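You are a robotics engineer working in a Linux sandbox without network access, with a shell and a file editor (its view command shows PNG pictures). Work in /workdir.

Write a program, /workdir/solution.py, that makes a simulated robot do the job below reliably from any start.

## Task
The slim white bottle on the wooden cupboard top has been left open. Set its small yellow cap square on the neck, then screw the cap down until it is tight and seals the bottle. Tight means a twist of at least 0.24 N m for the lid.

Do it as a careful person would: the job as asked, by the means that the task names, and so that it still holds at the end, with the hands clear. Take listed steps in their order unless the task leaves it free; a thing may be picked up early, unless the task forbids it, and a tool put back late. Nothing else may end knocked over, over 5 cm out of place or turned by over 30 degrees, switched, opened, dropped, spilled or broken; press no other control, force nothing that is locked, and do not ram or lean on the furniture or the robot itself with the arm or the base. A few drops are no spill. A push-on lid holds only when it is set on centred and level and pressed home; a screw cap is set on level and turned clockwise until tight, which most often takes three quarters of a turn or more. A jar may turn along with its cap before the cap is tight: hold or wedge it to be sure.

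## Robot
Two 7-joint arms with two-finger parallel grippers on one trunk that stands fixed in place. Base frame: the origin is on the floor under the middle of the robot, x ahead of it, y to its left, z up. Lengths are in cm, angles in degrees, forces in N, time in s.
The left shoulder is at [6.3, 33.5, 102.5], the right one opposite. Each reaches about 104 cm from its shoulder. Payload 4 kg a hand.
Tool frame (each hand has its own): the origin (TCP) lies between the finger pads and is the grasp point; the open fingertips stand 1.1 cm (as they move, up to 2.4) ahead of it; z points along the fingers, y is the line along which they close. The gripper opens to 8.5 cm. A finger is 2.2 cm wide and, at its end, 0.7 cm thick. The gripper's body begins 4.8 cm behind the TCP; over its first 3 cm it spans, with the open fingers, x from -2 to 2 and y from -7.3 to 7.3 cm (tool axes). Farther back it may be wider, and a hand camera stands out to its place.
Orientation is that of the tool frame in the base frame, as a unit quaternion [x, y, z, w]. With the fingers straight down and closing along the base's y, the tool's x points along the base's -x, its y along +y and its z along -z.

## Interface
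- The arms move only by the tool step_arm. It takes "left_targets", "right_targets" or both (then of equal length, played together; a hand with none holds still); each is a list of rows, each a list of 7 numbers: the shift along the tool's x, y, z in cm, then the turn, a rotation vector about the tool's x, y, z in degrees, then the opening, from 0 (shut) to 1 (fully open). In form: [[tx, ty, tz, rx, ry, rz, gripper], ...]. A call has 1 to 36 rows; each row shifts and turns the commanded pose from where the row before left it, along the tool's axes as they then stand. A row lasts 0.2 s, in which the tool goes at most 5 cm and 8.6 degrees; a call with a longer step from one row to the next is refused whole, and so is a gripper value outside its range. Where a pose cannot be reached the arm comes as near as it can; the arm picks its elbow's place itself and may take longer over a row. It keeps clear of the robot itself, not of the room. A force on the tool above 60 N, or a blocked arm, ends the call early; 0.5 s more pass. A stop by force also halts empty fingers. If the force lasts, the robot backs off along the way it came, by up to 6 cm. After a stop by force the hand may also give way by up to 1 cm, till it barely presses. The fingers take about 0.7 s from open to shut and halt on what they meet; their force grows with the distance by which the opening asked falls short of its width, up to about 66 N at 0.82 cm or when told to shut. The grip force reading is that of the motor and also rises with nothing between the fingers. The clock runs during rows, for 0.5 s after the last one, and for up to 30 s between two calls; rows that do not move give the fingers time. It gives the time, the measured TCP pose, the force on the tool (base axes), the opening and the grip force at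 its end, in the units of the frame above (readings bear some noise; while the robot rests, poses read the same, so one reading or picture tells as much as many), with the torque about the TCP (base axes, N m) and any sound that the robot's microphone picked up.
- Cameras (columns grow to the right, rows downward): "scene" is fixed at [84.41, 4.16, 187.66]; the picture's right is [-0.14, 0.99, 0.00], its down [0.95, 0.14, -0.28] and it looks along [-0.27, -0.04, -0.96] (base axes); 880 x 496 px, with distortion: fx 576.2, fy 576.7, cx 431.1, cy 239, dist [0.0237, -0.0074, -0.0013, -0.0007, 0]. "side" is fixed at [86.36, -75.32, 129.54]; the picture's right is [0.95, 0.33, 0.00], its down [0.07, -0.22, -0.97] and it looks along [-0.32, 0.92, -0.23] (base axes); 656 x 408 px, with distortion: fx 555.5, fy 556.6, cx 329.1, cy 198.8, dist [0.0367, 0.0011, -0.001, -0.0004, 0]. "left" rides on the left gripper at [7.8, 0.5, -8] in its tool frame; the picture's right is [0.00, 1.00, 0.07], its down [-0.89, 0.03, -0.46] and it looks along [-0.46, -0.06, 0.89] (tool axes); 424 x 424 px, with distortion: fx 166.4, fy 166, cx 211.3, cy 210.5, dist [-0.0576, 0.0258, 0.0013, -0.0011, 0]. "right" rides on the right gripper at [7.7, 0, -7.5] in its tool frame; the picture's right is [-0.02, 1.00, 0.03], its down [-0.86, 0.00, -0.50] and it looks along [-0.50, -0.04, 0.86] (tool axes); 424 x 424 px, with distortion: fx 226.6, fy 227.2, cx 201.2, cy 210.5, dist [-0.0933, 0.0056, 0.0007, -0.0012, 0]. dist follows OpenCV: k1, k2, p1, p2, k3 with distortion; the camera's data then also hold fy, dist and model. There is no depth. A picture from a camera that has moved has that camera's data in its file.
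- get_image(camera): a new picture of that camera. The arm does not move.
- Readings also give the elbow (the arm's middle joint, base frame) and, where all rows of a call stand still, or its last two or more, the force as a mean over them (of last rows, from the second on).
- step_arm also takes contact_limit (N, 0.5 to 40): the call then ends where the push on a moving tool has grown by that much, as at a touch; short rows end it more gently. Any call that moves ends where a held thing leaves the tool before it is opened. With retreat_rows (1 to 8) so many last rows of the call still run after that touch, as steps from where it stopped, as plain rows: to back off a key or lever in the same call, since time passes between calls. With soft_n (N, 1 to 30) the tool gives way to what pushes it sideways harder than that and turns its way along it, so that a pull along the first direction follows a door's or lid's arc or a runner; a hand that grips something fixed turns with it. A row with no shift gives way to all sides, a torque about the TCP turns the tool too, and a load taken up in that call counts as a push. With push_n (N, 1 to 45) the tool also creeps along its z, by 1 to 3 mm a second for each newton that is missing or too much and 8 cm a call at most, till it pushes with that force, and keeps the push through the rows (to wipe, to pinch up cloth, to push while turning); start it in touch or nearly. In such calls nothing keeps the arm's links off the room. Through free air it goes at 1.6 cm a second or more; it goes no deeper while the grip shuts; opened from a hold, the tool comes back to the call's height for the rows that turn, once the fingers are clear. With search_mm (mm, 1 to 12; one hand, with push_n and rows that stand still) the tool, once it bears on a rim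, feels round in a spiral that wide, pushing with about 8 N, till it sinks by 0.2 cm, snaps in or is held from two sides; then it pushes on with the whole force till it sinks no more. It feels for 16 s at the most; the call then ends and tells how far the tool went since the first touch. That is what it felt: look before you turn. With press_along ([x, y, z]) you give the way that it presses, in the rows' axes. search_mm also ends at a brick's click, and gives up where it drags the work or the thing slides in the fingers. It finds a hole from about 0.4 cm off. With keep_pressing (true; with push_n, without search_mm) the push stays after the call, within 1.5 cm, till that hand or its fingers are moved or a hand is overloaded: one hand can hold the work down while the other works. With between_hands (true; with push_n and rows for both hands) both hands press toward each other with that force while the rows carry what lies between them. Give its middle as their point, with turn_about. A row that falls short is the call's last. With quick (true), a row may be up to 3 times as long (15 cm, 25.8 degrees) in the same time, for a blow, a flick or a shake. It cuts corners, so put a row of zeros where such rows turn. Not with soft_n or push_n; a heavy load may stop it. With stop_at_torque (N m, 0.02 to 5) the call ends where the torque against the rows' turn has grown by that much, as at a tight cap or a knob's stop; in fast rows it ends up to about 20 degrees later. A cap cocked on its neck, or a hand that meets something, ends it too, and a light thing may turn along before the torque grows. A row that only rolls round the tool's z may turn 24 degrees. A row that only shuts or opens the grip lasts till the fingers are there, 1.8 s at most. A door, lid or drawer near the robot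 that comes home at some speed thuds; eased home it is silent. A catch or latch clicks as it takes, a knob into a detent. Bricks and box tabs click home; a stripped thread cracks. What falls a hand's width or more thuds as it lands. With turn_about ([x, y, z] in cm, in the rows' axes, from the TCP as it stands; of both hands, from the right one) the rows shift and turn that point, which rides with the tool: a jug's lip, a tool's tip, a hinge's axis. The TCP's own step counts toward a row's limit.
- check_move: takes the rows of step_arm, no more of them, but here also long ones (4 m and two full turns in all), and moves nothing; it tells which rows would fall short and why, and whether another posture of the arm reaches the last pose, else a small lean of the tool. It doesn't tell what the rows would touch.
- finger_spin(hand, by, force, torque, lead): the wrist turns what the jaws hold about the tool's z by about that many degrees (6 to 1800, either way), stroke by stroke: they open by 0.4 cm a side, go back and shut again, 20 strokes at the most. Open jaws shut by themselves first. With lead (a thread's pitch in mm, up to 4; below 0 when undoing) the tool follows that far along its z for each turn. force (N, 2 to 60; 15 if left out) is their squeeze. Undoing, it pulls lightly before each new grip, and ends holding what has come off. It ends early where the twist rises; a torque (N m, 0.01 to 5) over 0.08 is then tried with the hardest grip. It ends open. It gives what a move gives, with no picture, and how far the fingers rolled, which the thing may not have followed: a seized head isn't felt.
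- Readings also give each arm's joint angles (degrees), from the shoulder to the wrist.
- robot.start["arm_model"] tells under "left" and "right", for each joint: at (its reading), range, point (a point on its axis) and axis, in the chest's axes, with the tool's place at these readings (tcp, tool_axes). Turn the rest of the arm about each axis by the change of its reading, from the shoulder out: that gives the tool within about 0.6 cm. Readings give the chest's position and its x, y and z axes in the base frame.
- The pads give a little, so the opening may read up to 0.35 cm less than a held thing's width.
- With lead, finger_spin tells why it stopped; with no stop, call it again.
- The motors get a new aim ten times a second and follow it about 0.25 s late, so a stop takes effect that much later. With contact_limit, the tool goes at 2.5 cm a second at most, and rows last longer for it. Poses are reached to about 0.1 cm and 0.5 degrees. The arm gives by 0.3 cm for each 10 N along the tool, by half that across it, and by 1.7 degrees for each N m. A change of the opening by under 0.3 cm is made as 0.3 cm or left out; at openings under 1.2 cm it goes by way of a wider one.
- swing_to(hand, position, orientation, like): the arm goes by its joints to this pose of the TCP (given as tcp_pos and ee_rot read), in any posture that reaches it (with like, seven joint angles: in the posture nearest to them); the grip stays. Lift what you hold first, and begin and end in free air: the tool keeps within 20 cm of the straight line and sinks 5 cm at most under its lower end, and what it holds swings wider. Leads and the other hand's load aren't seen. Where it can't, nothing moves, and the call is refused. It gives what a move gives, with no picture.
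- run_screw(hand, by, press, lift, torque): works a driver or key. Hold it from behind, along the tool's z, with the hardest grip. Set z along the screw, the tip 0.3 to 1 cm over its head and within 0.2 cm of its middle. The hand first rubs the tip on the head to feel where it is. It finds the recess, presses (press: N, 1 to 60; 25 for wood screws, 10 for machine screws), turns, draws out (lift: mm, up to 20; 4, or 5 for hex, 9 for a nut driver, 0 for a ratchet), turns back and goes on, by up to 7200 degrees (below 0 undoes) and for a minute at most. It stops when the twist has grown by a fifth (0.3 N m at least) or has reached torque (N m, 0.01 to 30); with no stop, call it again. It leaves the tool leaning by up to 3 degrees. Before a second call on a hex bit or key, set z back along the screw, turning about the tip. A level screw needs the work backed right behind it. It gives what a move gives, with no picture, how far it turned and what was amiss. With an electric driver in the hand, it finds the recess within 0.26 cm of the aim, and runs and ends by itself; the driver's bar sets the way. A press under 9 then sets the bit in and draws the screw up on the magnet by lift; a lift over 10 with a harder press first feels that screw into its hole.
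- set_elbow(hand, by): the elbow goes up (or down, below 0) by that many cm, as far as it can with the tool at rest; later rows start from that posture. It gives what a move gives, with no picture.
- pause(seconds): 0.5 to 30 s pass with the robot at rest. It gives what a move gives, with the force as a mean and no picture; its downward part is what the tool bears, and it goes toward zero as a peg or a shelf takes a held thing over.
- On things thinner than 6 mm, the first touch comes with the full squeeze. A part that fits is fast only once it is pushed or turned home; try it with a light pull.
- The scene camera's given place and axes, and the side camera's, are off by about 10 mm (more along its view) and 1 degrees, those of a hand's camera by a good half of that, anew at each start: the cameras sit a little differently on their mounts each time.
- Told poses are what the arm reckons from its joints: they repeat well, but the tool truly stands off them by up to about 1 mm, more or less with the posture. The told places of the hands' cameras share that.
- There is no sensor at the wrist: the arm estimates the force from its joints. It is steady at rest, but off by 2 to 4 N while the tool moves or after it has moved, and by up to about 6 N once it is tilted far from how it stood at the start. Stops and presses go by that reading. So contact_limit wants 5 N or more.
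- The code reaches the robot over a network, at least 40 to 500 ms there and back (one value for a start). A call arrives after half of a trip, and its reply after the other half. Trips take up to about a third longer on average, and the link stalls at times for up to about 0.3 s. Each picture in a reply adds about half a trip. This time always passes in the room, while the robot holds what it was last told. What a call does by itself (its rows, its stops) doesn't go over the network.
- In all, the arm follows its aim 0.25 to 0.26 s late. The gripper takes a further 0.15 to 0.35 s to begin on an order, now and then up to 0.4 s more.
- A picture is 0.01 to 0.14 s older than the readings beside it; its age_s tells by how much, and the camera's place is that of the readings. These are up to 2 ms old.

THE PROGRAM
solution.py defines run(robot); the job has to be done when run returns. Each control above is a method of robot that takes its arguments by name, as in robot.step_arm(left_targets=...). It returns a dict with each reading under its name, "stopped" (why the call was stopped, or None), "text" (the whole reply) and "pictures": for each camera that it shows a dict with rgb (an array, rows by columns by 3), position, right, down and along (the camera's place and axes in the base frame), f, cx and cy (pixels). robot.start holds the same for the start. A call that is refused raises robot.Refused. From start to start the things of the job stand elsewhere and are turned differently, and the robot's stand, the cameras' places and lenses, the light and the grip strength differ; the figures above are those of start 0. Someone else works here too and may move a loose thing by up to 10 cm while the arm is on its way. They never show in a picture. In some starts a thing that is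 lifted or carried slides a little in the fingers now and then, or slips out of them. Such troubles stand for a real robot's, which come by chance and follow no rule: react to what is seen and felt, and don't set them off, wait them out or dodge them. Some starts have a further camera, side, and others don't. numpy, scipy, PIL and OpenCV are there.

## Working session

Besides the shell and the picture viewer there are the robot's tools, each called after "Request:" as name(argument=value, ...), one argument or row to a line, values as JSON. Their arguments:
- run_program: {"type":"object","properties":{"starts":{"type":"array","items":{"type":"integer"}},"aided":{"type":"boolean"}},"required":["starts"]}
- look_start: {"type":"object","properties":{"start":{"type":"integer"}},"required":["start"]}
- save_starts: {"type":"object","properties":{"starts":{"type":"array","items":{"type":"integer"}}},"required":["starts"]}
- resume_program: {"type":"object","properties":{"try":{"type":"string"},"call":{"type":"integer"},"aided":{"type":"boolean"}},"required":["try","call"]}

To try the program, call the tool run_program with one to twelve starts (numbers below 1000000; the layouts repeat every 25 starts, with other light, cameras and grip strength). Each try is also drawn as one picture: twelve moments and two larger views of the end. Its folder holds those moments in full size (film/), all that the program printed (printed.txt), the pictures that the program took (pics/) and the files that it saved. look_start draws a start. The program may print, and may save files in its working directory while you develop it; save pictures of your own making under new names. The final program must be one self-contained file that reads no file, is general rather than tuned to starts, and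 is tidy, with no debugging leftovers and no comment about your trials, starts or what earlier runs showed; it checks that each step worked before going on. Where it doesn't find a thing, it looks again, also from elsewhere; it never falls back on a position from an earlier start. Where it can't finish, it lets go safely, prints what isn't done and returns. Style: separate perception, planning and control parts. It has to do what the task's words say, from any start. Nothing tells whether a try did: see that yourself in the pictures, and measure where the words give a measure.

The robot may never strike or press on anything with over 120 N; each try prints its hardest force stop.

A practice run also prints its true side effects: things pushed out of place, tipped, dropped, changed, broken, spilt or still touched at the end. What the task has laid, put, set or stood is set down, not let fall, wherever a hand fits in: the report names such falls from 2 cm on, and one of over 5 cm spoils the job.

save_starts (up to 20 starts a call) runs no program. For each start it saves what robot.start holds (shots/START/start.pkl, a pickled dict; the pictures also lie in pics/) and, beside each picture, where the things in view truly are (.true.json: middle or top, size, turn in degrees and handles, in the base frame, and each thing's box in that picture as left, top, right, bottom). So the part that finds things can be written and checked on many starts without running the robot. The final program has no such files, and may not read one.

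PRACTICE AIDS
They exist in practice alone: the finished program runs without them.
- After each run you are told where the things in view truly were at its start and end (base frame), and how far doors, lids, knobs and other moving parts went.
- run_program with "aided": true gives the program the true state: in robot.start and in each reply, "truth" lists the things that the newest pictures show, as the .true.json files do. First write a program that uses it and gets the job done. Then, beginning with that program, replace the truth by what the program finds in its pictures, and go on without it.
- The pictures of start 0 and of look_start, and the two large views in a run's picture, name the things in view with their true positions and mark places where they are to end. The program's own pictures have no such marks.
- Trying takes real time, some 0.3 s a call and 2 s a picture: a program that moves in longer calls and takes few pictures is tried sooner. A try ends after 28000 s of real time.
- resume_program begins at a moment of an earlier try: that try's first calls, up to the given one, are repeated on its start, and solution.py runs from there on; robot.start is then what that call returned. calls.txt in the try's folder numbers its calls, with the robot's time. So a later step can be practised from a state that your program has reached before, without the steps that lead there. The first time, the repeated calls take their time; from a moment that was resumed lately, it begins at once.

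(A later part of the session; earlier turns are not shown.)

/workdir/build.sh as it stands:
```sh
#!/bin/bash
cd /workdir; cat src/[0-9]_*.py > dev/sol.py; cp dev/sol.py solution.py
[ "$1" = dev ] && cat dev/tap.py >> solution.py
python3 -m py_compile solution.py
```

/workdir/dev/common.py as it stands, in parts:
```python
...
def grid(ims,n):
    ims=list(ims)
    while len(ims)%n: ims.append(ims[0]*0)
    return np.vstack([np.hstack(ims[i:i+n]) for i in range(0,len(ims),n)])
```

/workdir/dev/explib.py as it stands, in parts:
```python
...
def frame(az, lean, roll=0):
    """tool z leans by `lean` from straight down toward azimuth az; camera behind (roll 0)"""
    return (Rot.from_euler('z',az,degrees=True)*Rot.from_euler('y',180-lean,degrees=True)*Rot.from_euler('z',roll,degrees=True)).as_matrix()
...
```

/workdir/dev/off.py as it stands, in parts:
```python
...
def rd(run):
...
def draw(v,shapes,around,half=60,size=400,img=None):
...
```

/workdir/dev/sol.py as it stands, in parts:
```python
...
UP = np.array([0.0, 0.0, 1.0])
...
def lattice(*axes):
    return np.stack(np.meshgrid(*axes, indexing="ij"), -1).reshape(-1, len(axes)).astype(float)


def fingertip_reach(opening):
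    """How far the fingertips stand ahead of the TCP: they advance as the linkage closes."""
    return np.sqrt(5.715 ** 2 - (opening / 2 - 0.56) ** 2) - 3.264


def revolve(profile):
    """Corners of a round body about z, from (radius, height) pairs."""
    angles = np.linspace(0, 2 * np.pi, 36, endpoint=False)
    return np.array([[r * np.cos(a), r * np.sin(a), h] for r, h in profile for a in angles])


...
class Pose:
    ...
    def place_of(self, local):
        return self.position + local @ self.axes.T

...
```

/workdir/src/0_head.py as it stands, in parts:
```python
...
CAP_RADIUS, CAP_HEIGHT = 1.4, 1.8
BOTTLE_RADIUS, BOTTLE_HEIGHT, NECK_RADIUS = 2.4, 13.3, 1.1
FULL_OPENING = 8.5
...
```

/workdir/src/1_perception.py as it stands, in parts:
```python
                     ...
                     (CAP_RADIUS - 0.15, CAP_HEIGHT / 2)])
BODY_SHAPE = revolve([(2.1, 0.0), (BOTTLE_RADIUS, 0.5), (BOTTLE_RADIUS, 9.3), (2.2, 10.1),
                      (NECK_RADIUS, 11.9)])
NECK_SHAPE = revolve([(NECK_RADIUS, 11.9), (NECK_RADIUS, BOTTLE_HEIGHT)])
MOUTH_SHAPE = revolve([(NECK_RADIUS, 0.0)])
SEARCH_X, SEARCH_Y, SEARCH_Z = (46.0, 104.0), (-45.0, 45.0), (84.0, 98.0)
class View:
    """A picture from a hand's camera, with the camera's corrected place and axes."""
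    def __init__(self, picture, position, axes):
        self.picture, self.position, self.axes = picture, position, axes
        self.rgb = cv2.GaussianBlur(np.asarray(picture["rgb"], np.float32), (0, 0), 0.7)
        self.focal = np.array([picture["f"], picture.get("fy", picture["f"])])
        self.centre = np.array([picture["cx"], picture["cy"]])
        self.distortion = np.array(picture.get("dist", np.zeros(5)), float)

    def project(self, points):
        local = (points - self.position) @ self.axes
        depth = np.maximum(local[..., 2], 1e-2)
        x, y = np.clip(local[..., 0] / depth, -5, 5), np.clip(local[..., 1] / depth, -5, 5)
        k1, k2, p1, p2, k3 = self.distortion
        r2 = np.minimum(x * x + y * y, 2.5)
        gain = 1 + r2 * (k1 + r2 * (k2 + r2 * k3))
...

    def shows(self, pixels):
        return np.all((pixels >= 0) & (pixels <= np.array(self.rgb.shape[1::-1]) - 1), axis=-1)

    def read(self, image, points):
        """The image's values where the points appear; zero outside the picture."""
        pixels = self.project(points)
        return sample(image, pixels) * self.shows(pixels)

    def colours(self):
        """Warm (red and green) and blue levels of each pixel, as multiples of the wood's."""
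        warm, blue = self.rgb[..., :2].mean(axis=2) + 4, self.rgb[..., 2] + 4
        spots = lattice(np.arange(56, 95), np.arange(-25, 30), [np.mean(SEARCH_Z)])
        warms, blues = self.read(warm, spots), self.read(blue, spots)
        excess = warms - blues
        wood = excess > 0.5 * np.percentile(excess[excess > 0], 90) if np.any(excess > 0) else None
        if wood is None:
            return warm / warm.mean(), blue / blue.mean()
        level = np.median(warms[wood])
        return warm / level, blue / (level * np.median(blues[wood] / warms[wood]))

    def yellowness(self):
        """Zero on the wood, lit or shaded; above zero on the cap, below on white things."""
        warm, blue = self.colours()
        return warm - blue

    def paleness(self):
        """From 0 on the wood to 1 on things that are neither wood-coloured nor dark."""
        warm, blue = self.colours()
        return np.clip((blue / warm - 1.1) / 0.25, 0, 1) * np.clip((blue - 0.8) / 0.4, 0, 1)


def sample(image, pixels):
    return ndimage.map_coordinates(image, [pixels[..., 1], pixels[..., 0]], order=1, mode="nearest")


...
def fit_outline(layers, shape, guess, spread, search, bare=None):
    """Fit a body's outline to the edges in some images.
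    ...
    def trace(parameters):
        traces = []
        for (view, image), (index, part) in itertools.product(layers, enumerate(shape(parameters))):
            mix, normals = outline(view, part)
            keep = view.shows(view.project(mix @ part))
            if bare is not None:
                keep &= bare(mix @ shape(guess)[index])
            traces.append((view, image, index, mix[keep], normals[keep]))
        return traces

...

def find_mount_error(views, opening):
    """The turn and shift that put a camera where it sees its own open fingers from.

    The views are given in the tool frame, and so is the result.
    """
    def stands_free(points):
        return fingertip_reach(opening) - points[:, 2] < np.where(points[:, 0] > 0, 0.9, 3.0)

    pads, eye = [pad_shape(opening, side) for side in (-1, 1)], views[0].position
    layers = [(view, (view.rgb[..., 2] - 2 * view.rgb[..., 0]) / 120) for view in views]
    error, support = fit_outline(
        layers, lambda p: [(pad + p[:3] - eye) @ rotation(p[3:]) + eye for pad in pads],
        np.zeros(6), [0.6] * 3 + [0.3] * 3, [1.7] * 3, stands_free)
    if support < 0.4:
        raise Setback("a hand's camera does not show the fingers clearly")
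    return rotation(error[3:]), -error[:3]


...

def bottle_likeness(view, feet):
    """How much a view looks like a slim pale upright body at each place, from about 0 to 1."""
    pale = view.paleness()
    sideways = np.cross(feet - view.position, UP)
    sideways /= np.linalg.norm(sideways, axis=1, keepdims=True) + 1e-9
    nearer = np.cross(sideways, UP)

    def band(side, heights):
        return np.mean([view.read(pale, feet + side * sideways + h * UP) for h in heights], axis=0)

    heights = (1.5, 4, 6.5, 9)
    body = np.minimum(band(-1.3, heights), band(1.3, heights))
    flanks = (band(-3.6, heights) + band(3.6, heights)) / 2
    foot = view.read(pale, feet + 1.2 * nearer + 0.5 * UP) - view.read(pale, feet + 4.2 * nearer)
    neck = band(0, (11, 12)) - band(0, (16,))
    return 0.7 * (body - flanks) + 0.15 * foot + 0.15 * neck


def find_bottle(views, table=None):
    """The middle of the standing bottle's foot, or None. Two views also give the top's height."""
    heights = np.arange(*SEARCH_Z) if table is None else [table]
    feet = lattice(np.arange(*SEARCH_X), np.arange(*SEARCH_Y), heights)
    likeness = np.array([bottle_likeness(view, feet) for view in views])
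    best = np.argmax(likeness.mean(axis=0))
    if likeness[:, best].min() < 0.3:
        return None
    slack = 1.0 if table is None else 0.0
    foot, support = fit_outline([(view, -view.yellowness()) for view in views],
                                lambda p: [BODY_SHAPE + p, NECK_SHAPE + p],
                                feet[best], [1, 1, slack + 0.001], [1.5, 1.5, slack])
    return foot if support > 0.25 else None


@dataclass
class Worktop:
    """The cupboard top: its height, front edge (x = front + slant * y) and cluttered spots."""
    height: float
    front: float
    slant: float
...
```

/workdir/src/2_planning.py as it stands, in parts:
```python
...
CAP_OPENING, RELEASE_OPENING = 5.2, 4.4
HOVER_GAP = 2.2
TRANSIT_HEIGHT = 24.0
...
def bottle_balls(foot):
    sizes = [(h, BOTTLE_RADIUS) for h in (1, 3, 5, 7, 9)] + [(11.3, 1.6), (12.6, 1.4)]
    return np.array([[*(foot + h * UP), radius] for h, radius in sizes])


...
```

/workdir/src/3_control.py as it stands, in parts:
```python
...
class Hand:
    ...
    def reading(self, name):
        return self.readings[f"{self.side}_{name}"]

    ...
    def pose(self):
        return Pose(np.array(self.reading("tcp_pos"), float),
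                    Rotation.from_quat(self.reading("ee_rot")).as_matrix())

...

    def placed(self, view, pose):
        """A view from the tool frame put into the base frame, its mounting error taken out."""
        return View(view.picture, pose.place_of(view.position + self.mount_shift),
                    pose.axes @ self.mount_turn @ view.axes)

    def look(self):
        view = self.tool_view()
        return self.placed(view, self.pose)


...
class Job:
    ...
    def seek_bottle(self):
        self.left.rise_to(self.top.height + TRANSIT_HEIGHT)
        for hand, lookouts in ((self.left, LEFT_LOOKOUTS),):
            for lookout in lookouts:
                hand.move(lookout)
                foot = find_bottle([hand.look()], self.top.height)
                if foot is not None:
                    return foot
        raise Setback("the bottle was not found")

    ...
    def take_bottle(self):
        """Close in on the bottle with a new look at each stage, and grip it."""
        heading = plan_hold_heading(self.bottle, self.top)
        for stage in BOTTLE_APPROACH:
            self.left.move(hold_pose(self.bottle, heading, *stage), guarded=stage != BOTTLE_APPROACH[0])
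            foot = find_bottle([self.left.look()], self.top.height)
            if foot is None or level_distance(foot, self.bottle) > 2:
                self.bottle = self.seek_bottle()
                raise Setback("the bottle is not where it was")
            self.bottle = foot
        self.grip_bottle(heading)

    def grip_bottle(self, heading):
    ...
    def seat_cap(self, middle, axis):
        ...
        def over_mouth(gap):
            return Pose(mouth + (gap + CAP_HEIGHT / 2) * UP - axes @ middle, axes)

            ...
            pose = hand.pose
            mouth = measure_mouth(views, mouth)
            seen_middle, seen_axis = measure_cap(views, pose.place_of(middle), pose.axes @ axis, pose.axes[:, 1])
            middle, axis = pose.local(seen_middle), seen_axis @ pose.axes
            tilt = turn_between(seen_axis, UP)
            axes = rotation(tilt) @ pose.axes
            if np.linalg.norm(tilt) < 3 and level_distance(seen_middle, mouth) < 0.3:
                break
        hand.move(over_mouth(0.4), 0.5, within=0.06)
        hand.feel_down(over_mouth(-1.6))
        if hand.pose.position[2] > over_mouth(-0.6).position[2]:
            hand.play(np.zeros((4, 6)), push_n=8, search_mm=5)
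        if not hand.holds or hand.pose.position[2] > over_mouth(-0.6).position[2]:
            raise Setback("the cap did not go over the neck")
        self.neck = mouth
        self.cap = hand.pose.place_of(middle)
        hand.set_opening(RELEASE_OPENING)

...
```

View /tmp/o.png

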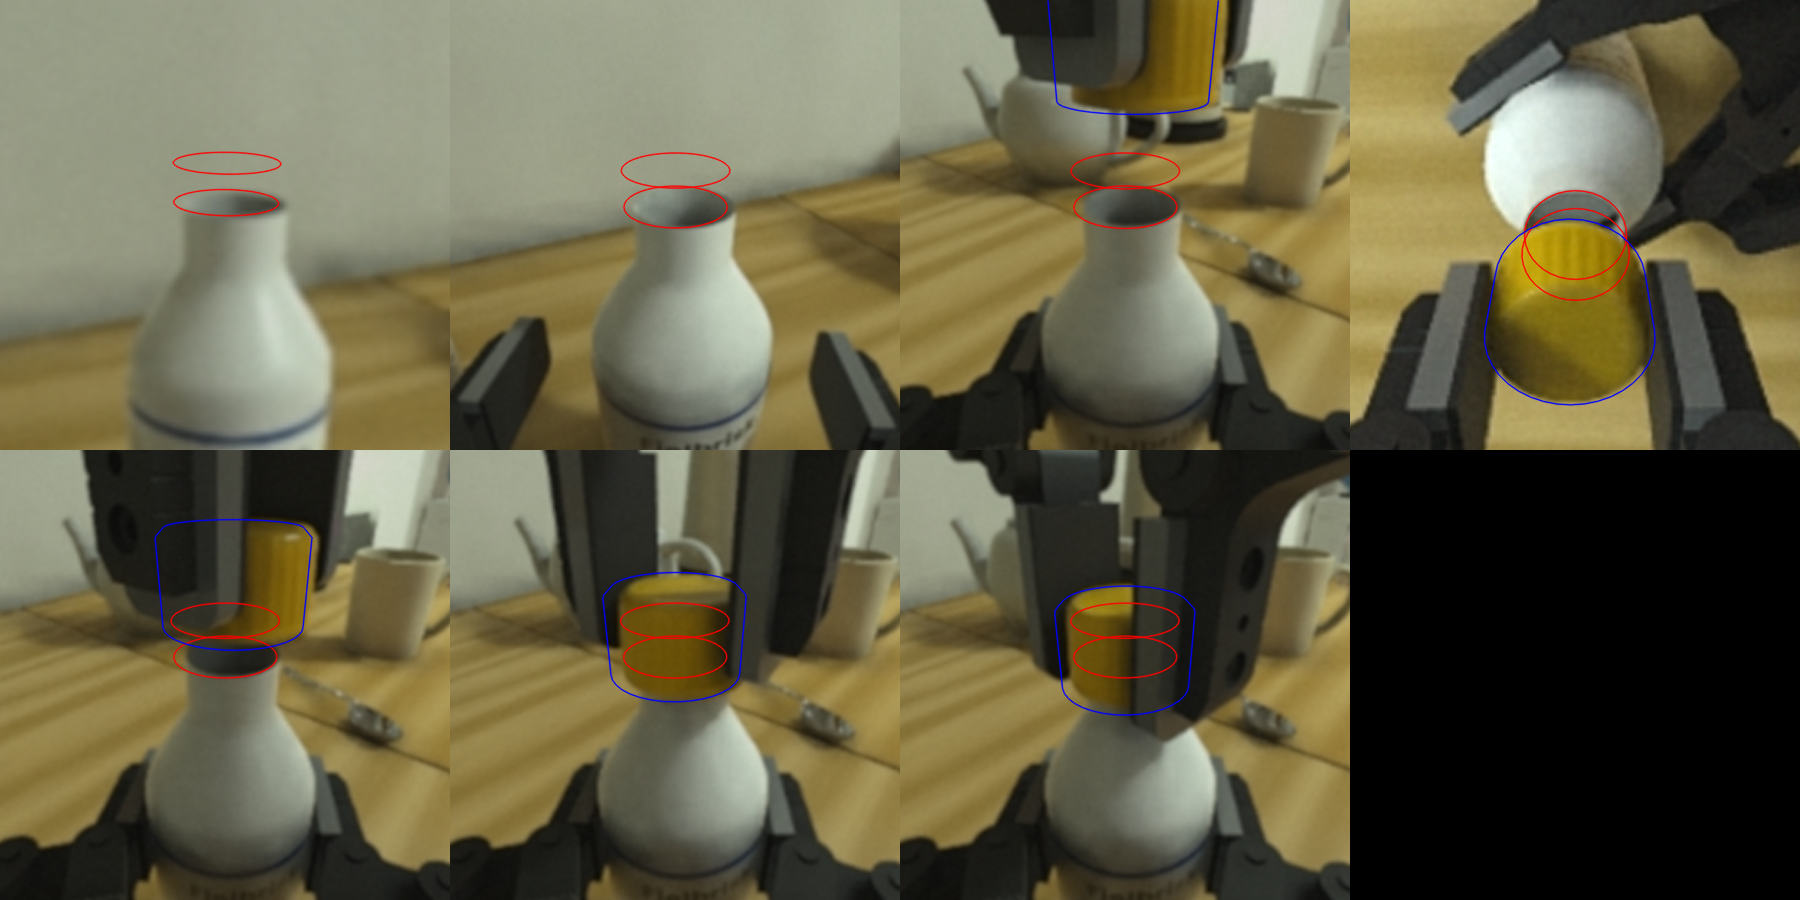

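```bash
cd /workdir/dev; cat > t1.py <<'E'
from off import *
V=rd('009'); W=rd('/tmp/mix')
vs=V[4:8]+W[4:6]
def pale(v):
    w,b=v.colours(); return np.clip(b/w-1,0,.7)*np.clip((b-.7)/.3,0,1)
def shape(p):
    return [revolve([(p[3],0),(p[4],.5),(p[4],p[5]),(p[6],9.6),(p[7],11.0)])+p[:3],revolve([(p[8],11.3),(p[8],p[9])])+p[:3]]
f=vs[0].foot
p,s=fit_outline([(v,pale(v)) for v in vs],shape,np.r_[f,2.1,2.4,8.7,2.15,1.15,1.03,12.5],[1,1,.02]+[.3]*7,[.3,.3,0]); print(p,s)
ims=[]
for v in vs:
    c=f+7*UP; half=8*v.focal[0]/np.linalg.norm(v.position-c)
    ims.append(draw(v,[(x,(0,0,255)) for x in shape(p)],c,half,500))
cv2.imwrite('/tmp/o.png',grid(ims,3))
E
python3 t1.py
```

```text
[87.65 -4.57 91.14  2.29  2.46  8.77  2.12  1.18  1.14 12.17] 0.45
```

View /tmp/o.png

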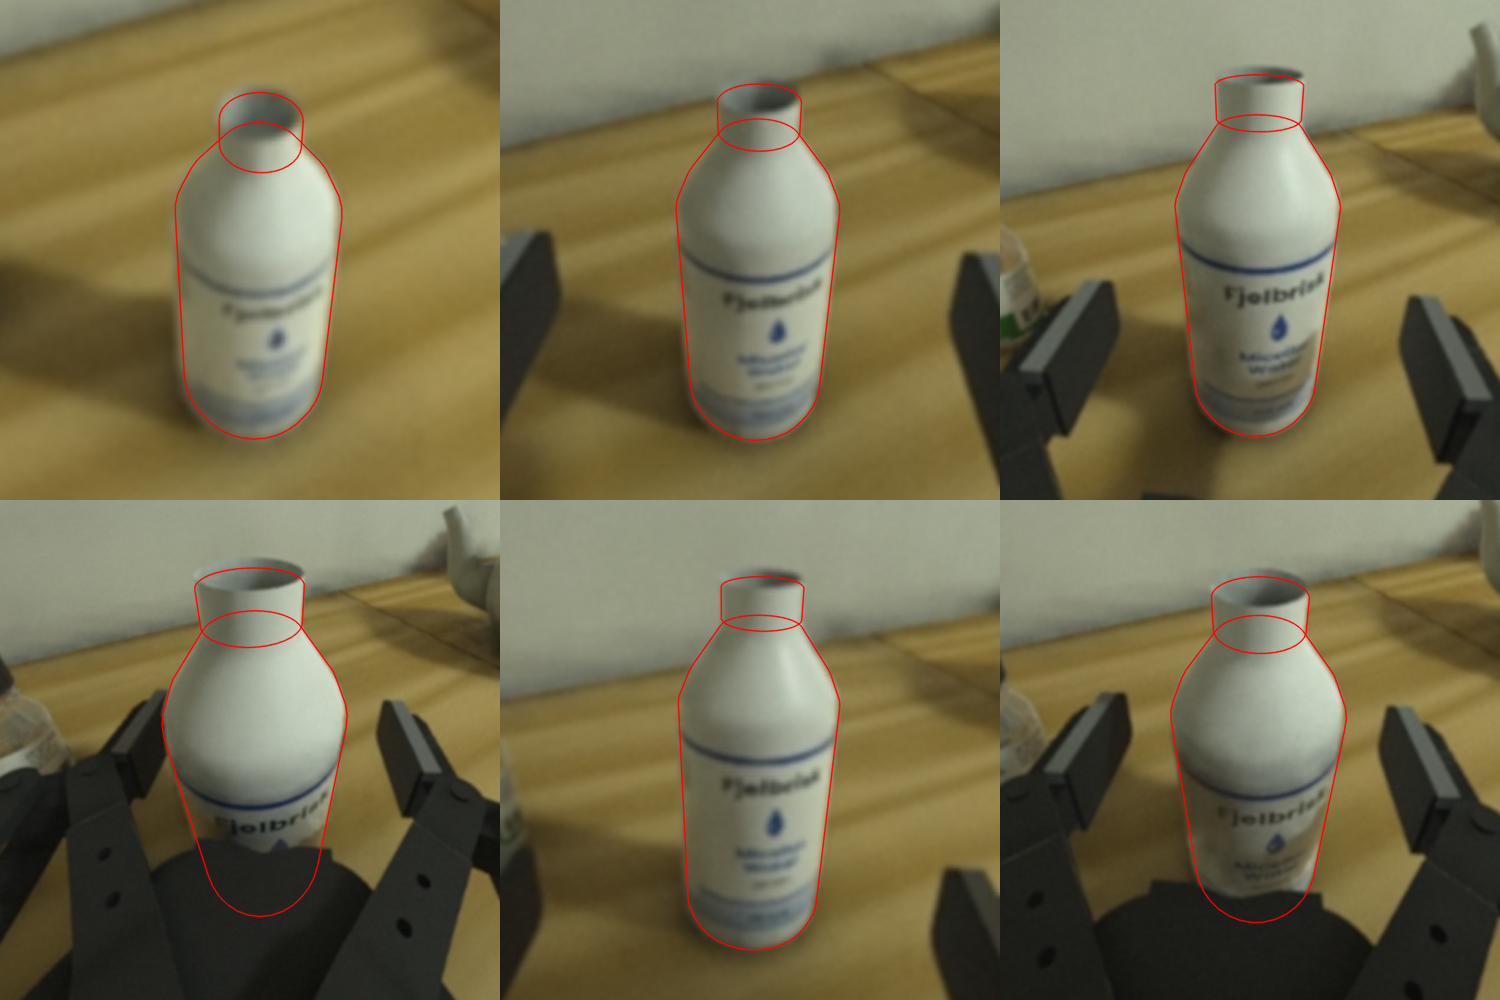

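```bash
cd /workdir; python3 - <<'E'
def sub(p,*pairs):
    s=open(p).read()
    for a,b in pairs:
        assert s.count(a)>=1,a
        s=s.replace(a,b)
    open(p,'w').write(s)
sub('src/0_head.py',('2.4, 13.3, 1.1','2.4, 12.5, 1.05'))
sub('src/1_perception.py',
('''[(2.1, 0.0), (BOTTLE_RADIUS, 0.5), (BOTTLE_RADIUS, 9.3), (2.2, 10.1),
                      (NECK_RADIUS, 11.9)]''','''[(2.2, 0.0), (BOTTLE_RADIUS, 0.5), (BOTTLE_RADIUS, 8.8), (2.1, 9.6),
                      (NECK_RADIUS, 11.2)]'''),
('[(NECK_RADIUS, 11.9), (NECK_RADIUS, BOTTLE_HEIGHT)]','[(NECK_RADIUS, 11.2), (NECK_RADIUS, BOTTLE_HEIGHT)]'),
('return np.clip((blue / warm - 1.1) / 0.25, 0, 1) * np.clip((blue - 0.8) / 0.4, 0, 1)','return np.clip((blue / warm - 1.1) / 0.5, 0, 1) * np.clip((blue - 0.7) / 0.3, 0, 1)'),
('def find_bottle(views, table=None):','def find_bottle(views, table=None, slack=1.0):'),
('''    slack = 1.0 if table is None else 0.0
    foot, support = fit_outline([(view, -view.yellowness()) for view in views],''','''    foot, support = fit_outline([(view, view.paleness()) for view in views],'''),
('return foot if support > 0.25 else None','return foot if support > 0.15 else None'))
sub('src/2_planning.py',('[(11.3, 1.6), (12.6, 1.4)]','[(11, 1.6), (12.6, 1.4)]'),('HOVER_GAP = 2.2','HOVER_GAP = 2.8'))
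sub('src/3_control.py',
('foot = find_bottle([hand.look()], self.top.height)','foot = find_bottle([hand.look()], self.top.height, 0)'),
('''            self.bottle = foot
        self.grip_bottle(heading)''','''            self.bottle, self.top.height = foot, foot[2]
        self.grip_bottle(heading)'''),
('over_mouth(0.4)','over_mouth(1.2)'),('over_mouth(-1.6)','over_mouth(-0.9)'),('over_mouth(-0.6)','over_mouth(0.2)'))
E
cat > dev/ed.py <<'E'
def sub(p,*pairs):
    s=open(p).read()
    for a,b in pairs:
        assert s.count(a)>=1,a
        s=s.replace(a,b)
    open(p,'w').write(s)
def block(p,a,b,new):
    s=open(p).read(); i=s.index(a); j=s.index(b,i+1) if b else len(s)
    open(p,'w').write(s[:i]+new+s[j:])
E
./build.sh dev
```

```text
(no output)
```

Request:
run_program(
  starts=[0],
  aided=true,
)

```text
start 0: the program ran to its end; ended at 108 s after 65 calls; force stops 0; side effects: none; picture: runs/010_start0/film.png
truly, at the start (base frame, cm): micellar water bottle middle [87.6, -4.3, 97.8], turned -103.0 degrees; teaspoon middle [65.6, -31.9, 91.8], turned 155.0 degrees; mug middle [65.2, -46.9, 95.9], turned -147.0 degrees; lid middle [75.5, -13.3, 92.0], turned 133.0 degrees
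truly, at the end (base frame, cm): micellar water bottle middle [60.2, -2.6, 97.8], turned -125.0 degrees; scent diffuser mist key middle [83.5, 27.9, 94.8], slid to -0.0 (shut 0.0, open 0.2); teaspoon middle [65.6, -31.9, 91.8], turned 155.0 degrees; scent diffuser lid middle [91.5, 31.4, 103.9], turned to -0.0 degrees (shut 0.0, open 80.0); lid middle [75.5, -13.3, 92.0], turned 133.0 degrees; scent diffuser middle [89.7, 31.3, 96.3], turned -87.0 degrees; lid middle [95.9, 4.4, 98.6], turned -135.0 degrees; lid middle [97.3, 10.2, 98.6], turned -130.0 degrees; mug middle [65.2, -46.9, 95.9], turned -147.0 degrees
truly, parts that move: scent diffuser mist key slides from 0 (shut) to 2 (open) mm: -0 at the start, -0 to -0 on the way, -0 at the end; scent diffuser lid turns from 0 (shut) to 80 (open) degrees: -0 at the start, -0 to -0 on the way, -0 at the end
Trying again: the bottle is not where it was
Trying again: stopped in row 3 (left hand): the force on the tool changed by as much as was asked; the commanded pose now lies on the row's line, as far along as the tool got
Not done: set the cap on the neck, screw the cap tight, put the bottle back (the bottle is not where it was).
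```

```bash
cd /workdir; cat runs/010_start0/log.txt | cut -c1-200
```

```text
>> run
 #2 shot 0 left ('mic', [87.6, -4.3, 97.8], -103.0, 0) ('lid', [75.5, -13.3, 92.0], 133.0, 0)
 #4 shot 1 right ('mic', [87.6, -4.3, 97.8], -103.0, 0) ('lid', [75.5, -13.3, 92.0], 133.0, 0)
>> survey
 #5 L 13.7 [57.98, 13.96, 118.0] F [-0.9, 0.9, 2.4] w 8.53 0.1 q67 [-30.1, -63.6] ey 32.81
 #6 R 15.5 [48.09, -16.01, 122.01] F [-0.6, -1.0, 0.7] w 8.53 0.1 q67 [67.8, 153.5] ey -33.29
 #8 shot 2 left ('mic', [87.6, -4.3, 97.8], -103.0, 0) ('lid', [75.5, -13.3, 92.0], 133.0, 0)
  = fit_outline ([-0.11 -0.05  0.54  0.05 -0.   -0.09] 1.00) 0.3s
  = find_mount_error (<(3, 3)> [ 0.11  0.05 -0.54]) 0.3s
 #10 shot 3 right ('mic', [87.6, -4.3, 97.8], -103.0, 0) ('lid', [75.5, -13.3, 92.0], 133.0, 0)
  = fit_outline ([ 0.75 -0.17 -0.24 -0.4  -0.05  0.48] 0.97) 0.3s
  = find_mount_error (<(3, 3)> [-0.75  0.17  0.24]) 0.3s
  = fit_outline ([87.05 -4.24 91.18] 0.56) 0.4s
  = find_bottle [87.05 -4.24 91.18] 0.6s
  = find_front_edge [51.5  0. ] 0.1s
  = find_clutter <(600, 3)> 0.0s
>> take_bottle
  = plan_hold_heading -33.18 0.0s
 #11 L 21.9 [80.44, 0.13, 110.69] F [-0.9, 0.9, 0.7] w 8.53 0.1 q67 [-51.8, -54.4] ey 10.6
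 #13 shot 4 left ('mic', [87.6, -4.3, 97.8], -103.0, 0) ('lid', [75.5, -13.3, 92.0], 133.0, 0)
  = fit_outline ([87.4  -4.43 91.35] 0.65) 0.2s
  = find_bottle [87.4  -4.43 91.35] 0.2s
 #14 L 26.7 [81.57, -0.56, 103.85] F [-2.1, 0.9, 1.6] w 8.53 0.1 q67 [-57.0, -50.2] ey 8.6
 #16 shot 5 left ('mic', [87.6, -4.3, 97.8], -103.0, 0) ('lid', [75.5, -13.3, 92.0], 133.0, 0)
  = fit_outline ([87.41 -4.45 91.32] 0.70) 0.2s
  = find_bottle [87.41 -4.45 91.32] 0.2s
 #17 L 31.0 [84.07, -2.25, 99.3] F [-1.3, 0.2, 1.7] w 8.53 0.0 q67 [-56.0, -49.7] ey 7.51
 #19 shot 6 left ('mic', [87.6, -4.3, 97.8], -103.0, 0) ('lid', [75.5, -13.3, 92.0], 133.0, 0)
  = fit_outline ([87.48 -4.53 91.25] 0.44) 0.2s
  = find_bottle [87.48 -4.53 91.25] 0.2s
 #20 L 34.8 [87.45, -4.54, 98.76] F [-1.2, 1.2, 1.1] w 8.53 0.0 q67 [-49.1, -51.0] ey 7.71
 #22 shot 7 left ('mic', [87.6, -4.3, 97.8], -103.0, 0) ('lid', [75.5, -13.3, 92.0], 133.0, 0)
  = fit_outline ([87.93 -4.94 90.77] 0.28) 0.2s
  = find_bottle [87.93 -4.94 90.77] 0.3s
>> grip_bottle
 #23 L 37.2 [87.98, -4.9, 98.27] F [-1.1, 1.1, 1.3] w 8.53 0.0 q67 [-48.4, -51.2] ey 7.91
 #24 L 39.1 [87.97, -4.88, 98.27] F [-0.9, 1.4, 1.6] w 4.41 14.8 q67 [-48.4, -51.3] ey 7.88
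 #25 L 40.3 [87.96, -4.89, 98.27] F [-1.0, 1.1, 1.5] w 4.35 35.5 q67 [-48.4, -51.3] ey 7.88
>> close_bottle
>> seek_cap
 #26 R 41.1 [47.93, -16.03, 122.0] F [-0.3, -0.9, 1.1] w 8.53 0.0 q67 [67.6, 154.4] ey -32.91
 #28 shot 8 right ('mic', [87.6, -4.4, 97.8], -104.0, 0) ('lid', [75.5, -13.3, 92.0], 133.0, 0)
  = fit_outline ([ 75.47 -13.22  91.67] 0.93) 0.0s
  = find_cap [ 75.47 -13.22  91.67] 0.0s
  = plan_stand [60.5  -3.   90.77] 0.1s
>> stand_bottle_at
>> carry_bottle
 #29 L 43.5 [87.99, -4.88, 98.85] F [-0.8, 0.1, -0.3] w 4.35 34.4 q67 [-48.0, -51.5] ey 8.0
  = plan_route ([60.5  -3.   90.77]) 0.0s
 #30 L 55.1 [60.45, -3.13, 99.14] F [-0.2, 0.4, -0.4] w 4.35 33.0 q67 [-93.2, -37.7] ey 7.69
 #31 L 57.9 [60.5, -3.11, 98.38] F [-1.2, 1.3, 4.2] w 4.35 33.4 q67 [-93.9, -37.1] ey 7.6
>> regrip_bottle
 #32 L 59.9 [60.5, -3.12, 98.37] F [-0.6, 1.0, 1.2] w 8.53 0.0 q67 [-93.8, -37.1] ey 7.6
 #34 shot 9 left ('mic', [60.2, -2.6, 97.8], -125.0, 0) ('lid', [75.5, -13.3, 92.0], 133.0, 0)
  = fit_outline ([ 49.2  -39.75  91.61] 0.27) 0.2s
  = find_bottle [ 49.2  -39.75  91.61] 0.2s
>> seek_bottle
 #35 L 64.1 [60.52, -3.01, 114.62] F [-1.8, 0.5, 2.2] w 8.53 0.0 q67 [-73.3, -49.7] ey 14.59
 #36 L 66.3 [57.97, 13.93, 117.96] F [-1.4, 0.4, 0.6] w 8.53 0.0 q67 [-31.3, -63.2] ey 32.51
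 #38 shot 10 left ('mic', [60.2, -2.6, 97.8], -125.0, 0) ('lid', [75.5, -13.3, 92.0], 133.0, 0)
  = fit_outline ([87.82 25.03 90.77] 0.23) 0.0s
  = find_bottle [87.82 25.03 90.77] 0.1s
  = seek_bottle [87.82 25.03 90.77] 0.1s
>> take_bottle
  = plan_hold_heading -17.50 0.0s
 #39 L 70.6 [80.14, 27.52, 110.32] F [0.2, 0.6, 0.9] w 8.53 0.0 q67 [-67.3, -56.7] ey 17.2
 #41 shot 11 left ('mic', [60.2, -2.6, 97.8], -125.0, 0) ('lid', [75.5, -13.3, 92.0], 133.0, 0)
  = fit_outline ([86.45 26.7  89.02] 0.26) 0.2s
  = find_bottle [86.45 26.7  89.02] 0.2s
>> seek_bottle
 #42 L 73.2 [80.19, 27.51, 114.89] F [-1.1, -0.1, 1.8] w 8.53 0.3 q67 [-62.4, -60.4] ey 17.99
 #43 L 76.0 [57.91, 14.05, 117.89] F [-1.2, 1.3, 0.7] w 8.53 0.0 q67 [-32.0, -63.0] ey 32.4
 #45 shot 12 left ('mic', [60.2, -2.6, 97.8], -125.0, 0) ('lid', [75.5, -13.3, 92.0], 133.0, 0)
  = fit_outline ([87.9  25.1  90.77] 0.23) 0.0s
  = find_bottle [87.9  25.1  90.77] 0.0s
  = seek_bottle [87.9  25.1  90.77] 0.1s
  ! take_bottle Setback('the bottle is not where it was')
>> take_bottle
  = plan_hold_heading -17.41 0.0s
 #46 L 80.1 [80.25, 27.54, 110.26] F [-0.9, -0.4, 0.4] w 8.53 0.1 q67 [-67.8, -56.9] ey 17.1
 #48 shot 13 left ('mic', [60.2, -2.6, 97.8], -125.0, 0) ('lid', [75.5, -13.3, 92.0], 133.0, 0)
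  = fit_outline ([86.68 26.65 88.71] 0.26) 0.3s
  = find_bottle [86.68 26.65 88.71] 0.3s
 #49 L 85.8 [79.95, 28.76, 101.21] F [-2.2, -0.5, 1.6] w 8.53 0.2 q67 [-77.6, -51.3] ey 17.01
 #51 shot 14 left ('mic', [60.2, -2.6, 97.8], -125.0, 0) ('lid', [75.5, -13.3, 92.0], 133.0, 0)
  = fit_outline ([87.56 26.64 87.76] 0.25) 0.2s
  = find_bottle [87.56 26.64 87.76] 0.2s
 #52 L 90.5 [83.0, 28.31, 96.76] F [-2.7, 0.0, 1.1] w 8.55 0.8 q67 [-75.7, -49.9] ey 16.9 stopped in row 3 (left hand): the force on the tool changed by as much as was asked; the commanded pose now li
  ! take_bottle Setback("stopped in row 3 (left hand): the force on the tool changed by as much as was asked; the commanded pose now lies on the row's line, as far along as the tool got")
>> take_bottle
  = plan_hold_heading -16.59 0.0s
 #53 L 92.1 [79.91, 29.04, 107.28] F [-1.2, 0.3, 0.8] w 8.53 0.1 q67 [-71.0, -54.8] ey 17.5
 #55 shot 15 left ('mic', [60.2, -2.6, 97.8], -125.0, 0) ('lid', [75.5, -13.3, 92.0], 133.0, 0)
  = fit_outline ([87.72 26.63 87.53] 0.27) 0.2s
  = find_bottle [87.72 26.63 87.53] 0.2s
 #56 L 97.1 [81.0, 28.61, 100.01] F [-0.8, 0.6, 1.3] w 8.53 0.0 q67 [-76.0, -50.2] ey 17.0
 #58 shot 16 left ('mic', [60.2, -2.6, 97.8], -125.0, 0) ('lid', [75.5, -13.3, 92.0], 133.0, 0)
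  = fit_outline ([94.23 24.9  86.56] 0.15) 0.2s
  = find_bottle None 0.2s
>> seek_bottle
 #59 L 100.7 [81.1, 28.59, 111.55] F [-0.4, 0.9, 0.5] w 8.53 0.2 q67 [-65.5, -58.0] ey 17.9
 #60 L 103.7 [57.86, 14.01, 117.97] F [-1.8, 2.1, 1.2] w 8.53 0.1 q67 [-30.4, -63.2] ey 32.8
 #62 shot 17 left ('mic', [60.2, -2.6, 97.8], -125.0, 0) ('lid', [75.5, -13.3, 92.0], 133.0, 0)
  = fit_outline ([93.46 26.04 87.53] 0.23) 0.0s
  = find_bottle [93.46 26.04 87.53] 0.1s
  = seek_bottle [93.46 26.04 87.53] 0.1s
  ! take_bottle Setback('the bottle is not where it was')
  ! regrip_bottle Failure('the bottle is not where it was')
  ! stand_bottle_at Failure('the bottle is not where it was')
>> clear_right_hand
>> unwind
 #63 R 106.5 [47.93, -16.02, 121.99] F [-2.1, -0.2, -0.4] w 4.44 0.1 q67 [67.6, 154.4] ey -32.91
 #64 R 107.3 [48.05, -15.97, 121.98] F [-2.4, -0.5, 0.0] w 4.44 0.1 q67 [67.7, 153.8] ey -33.19
  ! close_bottle Failure('the bottle is not where it was')
  ! run Failure('the bottle is not where it was')
>> withdraw
 #65 L 108.3 [57.9, 14.05, 117.97] F [-1.7, 2.3, 1.0] w 8.53 0.0 q67 [-30.7, -63.5] ey 32.71
```

View /workdir/runs/010_start0/film.png

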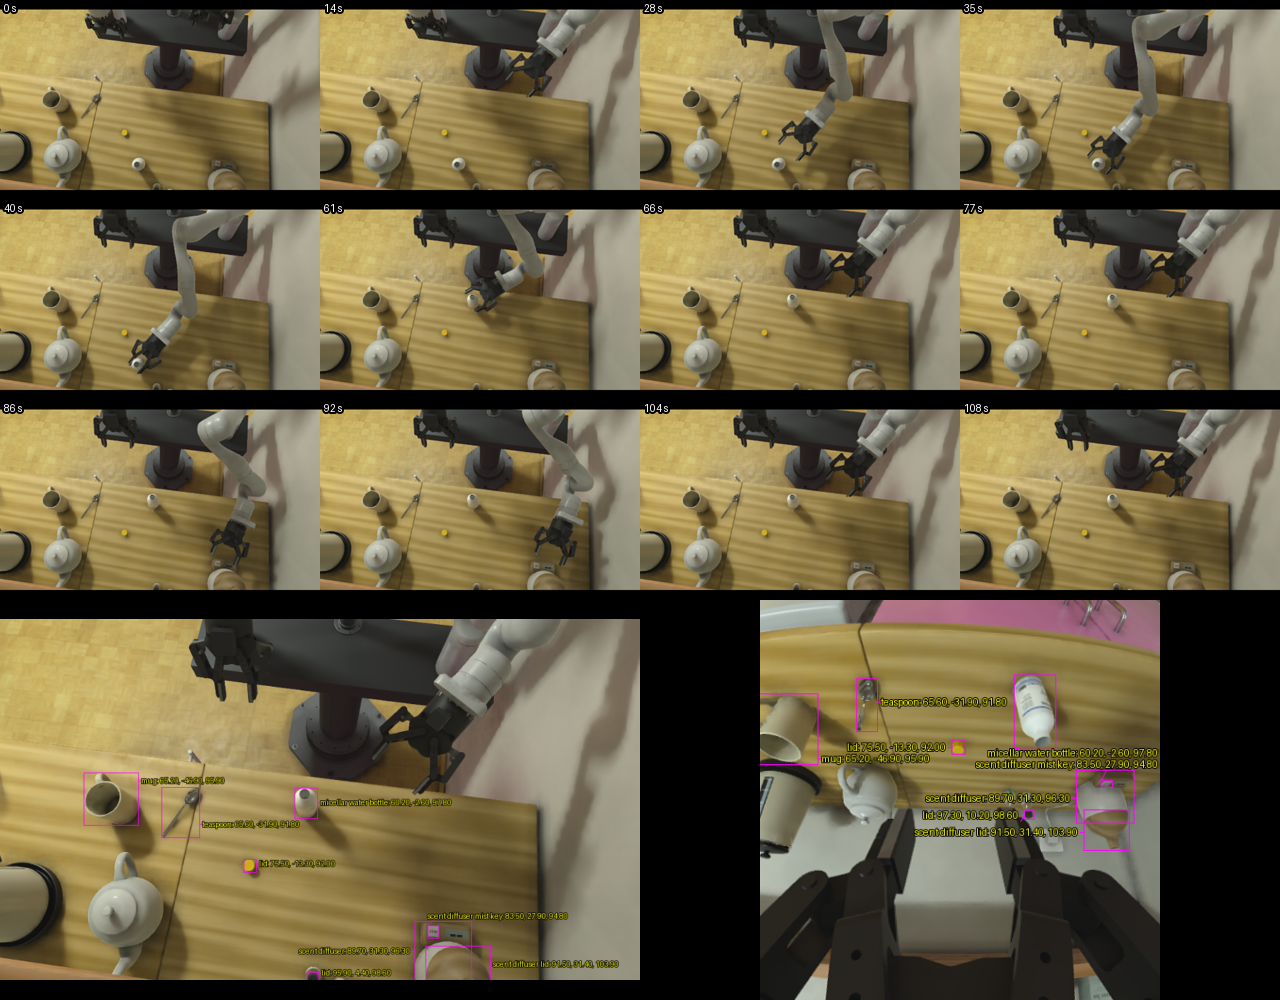

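```bash
cd /workdir; cat > /tmp/e.py <<'E'
import sys; sys.path.insert(0,'dev'); from ed import *
P='src/1_perception.py'
sub(P,('''        self.distortion = np.array(picture.get("dist", np.zeros(5)), float)
''','''        self.distortion = np.array(picture.get("dist", np.zeros(5)), float)
        self.clear = np.pad(np.ones(np.subtract(self.rgb.shape[:2], 2), np.float32), 1)

    def cover(self, parts):
        """Mark what some convex parts hide."""
        for part in parts:
            cv2.fillConvexPoly(self.clear, cv2.convexHull(self.project(part).round().astype(np.int32)), 0)
'''),
('keep = view.shows(view.project(mix @ part))','''keep = view.shows(mix @ part)
            for other in shape(parameters)[:index] + shape(parameters)[index + 1:]:
                hull = cv2.convexHull(view.project(other).astype(np.float32))
                keep &= [cv2.pointPolygonTest(hull, pixel, True) < 0.3 for pixel in view.project(mix @ part)]'''))
block(P,'    def shows(','    def colours','''    def read(self, image, points):
        """The image's values where the points appear; zero where they are out of sight."""
        return sample(image * self.clear, self.project(points))

    def shows(self, points):
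        return self.read(1, points) > 0.5

''')
sub(P,('def find_mount_error','''def gripper_parts(opening):
    """The convex parts of the gripper that stand in its own camera's view, in the tool frame."""
    half, tip = opening / 2, fingertip_reach(opening)
    finger = [(1.1, half, tip), (1.1, half + 0.9, tip), (1.1, half, tip - 4), (1.4, half + 1.9, tip - 3.4)]
    links = [(2, half, tip - 4), (2, half + 1.6, tip - 3.8), (1.6, half + 3.2, tip - 5.2), (2, 0.6, -7),
             (2, 0.6, -10), (2, half + 3.2, -10)]
    palm = [(2, -1, -6), (2, 4, -6), (3.8, -1, -8.5), (3.8, 4, -8.5)]
    return [np.array([(sign * x, side * y, z) for x, y, z in part for sign in (-1, 1)])
            for part in (finger, links, palm) for side in (-1, 1)]


def find_mount_error'''))
block(P,'def bottle_likeness','@dataclass','''def bottle_likeness(view, feet):
    """How much a view looks like a slim pale upright body at each place, up to 1."""
    pale = 2 * view.paleness() - 1
    sideways = np.cross(feet - view.position, UP)
    sideways /= np.linalg.norm(sideways, axis=1, keepdims=True) + 1e-9
    nearer = np.cross(sideways, UP)

    def band(side, heights=(1.5, 4, 6.5, 9)):
        return np.mean([view.read(pale, feet + side * sideways + h * UP) for h in heights], axis=0)

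    body = np.minimum(band(-1.3) - band(-3.5), band(1.3) - band(3.5))
    foot = view.read(pale, feet + 1.2 * nearer + 0.5 * UP) - view.read(pale, feet + 4.2 * nearer)
    neck = band(0, (10.5, 11.5)) - (band(-2.8, (12,)) + band(2.8, (12,)) + band(0, (15.5,))) / 3
    return 0.3 * body + 0.1 * foot + 0.1 * neck


def fit_bottle(views, guess, search):
    """The middle of the bottle's foot, if the bottle stands near the guess; else None."""
    foot, support = fit_outline([(view, view.paleness()) for view in views],
                                lambda p: [BODY_SHAPE + p, NECK_SHAPE + p], guess, search, search)
    return foot if support > 0.45 and all(shows_bottle(view, foot) for view in views) else None


def shows_bottle(view, foot):
    """Whether the view is pale wherever the bottle's body should be."""
    inside = revolve([(1.6, height) for height in range(2, 10)]) + foot
    return np.sum(view.read(view.paleness(), inside) > 0.25) > 0.8 * view.shows(inside).sum()


def find_bottle(views):
    """The middle of the standing bottle's foot, where two views agree on it; else None."""
    feet = lattice(np.arange(*SEARCH_X), np.arange(*SEARCH_Y), np.arange(*SEARCH_Z))
    likeness = np.array([bottle_likeness(view, feet) for view in views])
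    best = np.argmax(likeness.mean(axis=0) + likeness.min(axis=0))
    return fit_bottle(views, feet[best], [1.5, 1.5, 1.5]) if likeness[:, best].min() > 0.3 else None


''')
C='src/3_control.py'
block(C,'    def placed(','    def look','''    def placed(self, view, pose):
        """A view from the tool frame put into the base frame, its mounting error taken out."""
        view = View(view.picture, pose.place_of(view.position + self.mount_shift),
                    pose.axes @ self.mount_turn @ view.axes)
        view.cover(map(pose.place_of, gripper_parts(self.reading("grip_width"))))
        return view

''')
E
python3 /tmp/e.py; ./build.sh dev; cd dev; cat > t1.py <<'E'
from off import *
V=rd('010'); W=rd('/tmp/mix'); ims=[]
for v in [V[i] for i in (2,3,6,7,9)]+[W[6],W[7]]:
    im=np.array(v.picture['rgb'])[...,::-1].copy(); im[v.clear==0]=im[v.clear==0]*.7+[0,0,70]; ims.append(im)
cv2.imwrite('/tmp/o.png',grid(ims,4))
fo=sol.fit_outline
def w(*a,**k):
    r=fo(*a,**k); print('   ',r); return r
sol.fit_outline=w
print(find_bottle(V[2:4]))
for i in (4,5,6,7,9): print(fit_bottle([V[i]],V[i].foot+[.5,-.3,.3],[1.5,1.5,1]),V[i].foot,shows_bottle(V[i],V[i].foot))
E
python3 t1.py
```

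```text
    (array([87.04, -4.24, 91.19]), np.float64(0.6956521739130435))
[87.04 -4.24 91.19]
    (array([87.35, -4.4 , 91.43]), np.float64(0.8879310344827587))
[87.35 -4.4  91.43] [87.6  -4.3  91.15] True
    (array([87.38, -4.44, 91.34]), np.float64(0.8455284552845529))
[87.38 -4.44 91.34] [87.6  -4.3  91.15] True
    (array([87.46, -4.52, 91.26]), np.float64(0.5645161290322581))
[87.46 -4.52 91.26] [87.6  -4.3  91.15] True
    (array([87.42, -4.46, 91.21]), np.float64(0.4462809917355372))
None [87.6  -4.3  91.15] False
    (array([60.08, -2.8 , 91.13]), np.float64(0.6068376068376068))
None [60.2  -2.6  91.15] False
```

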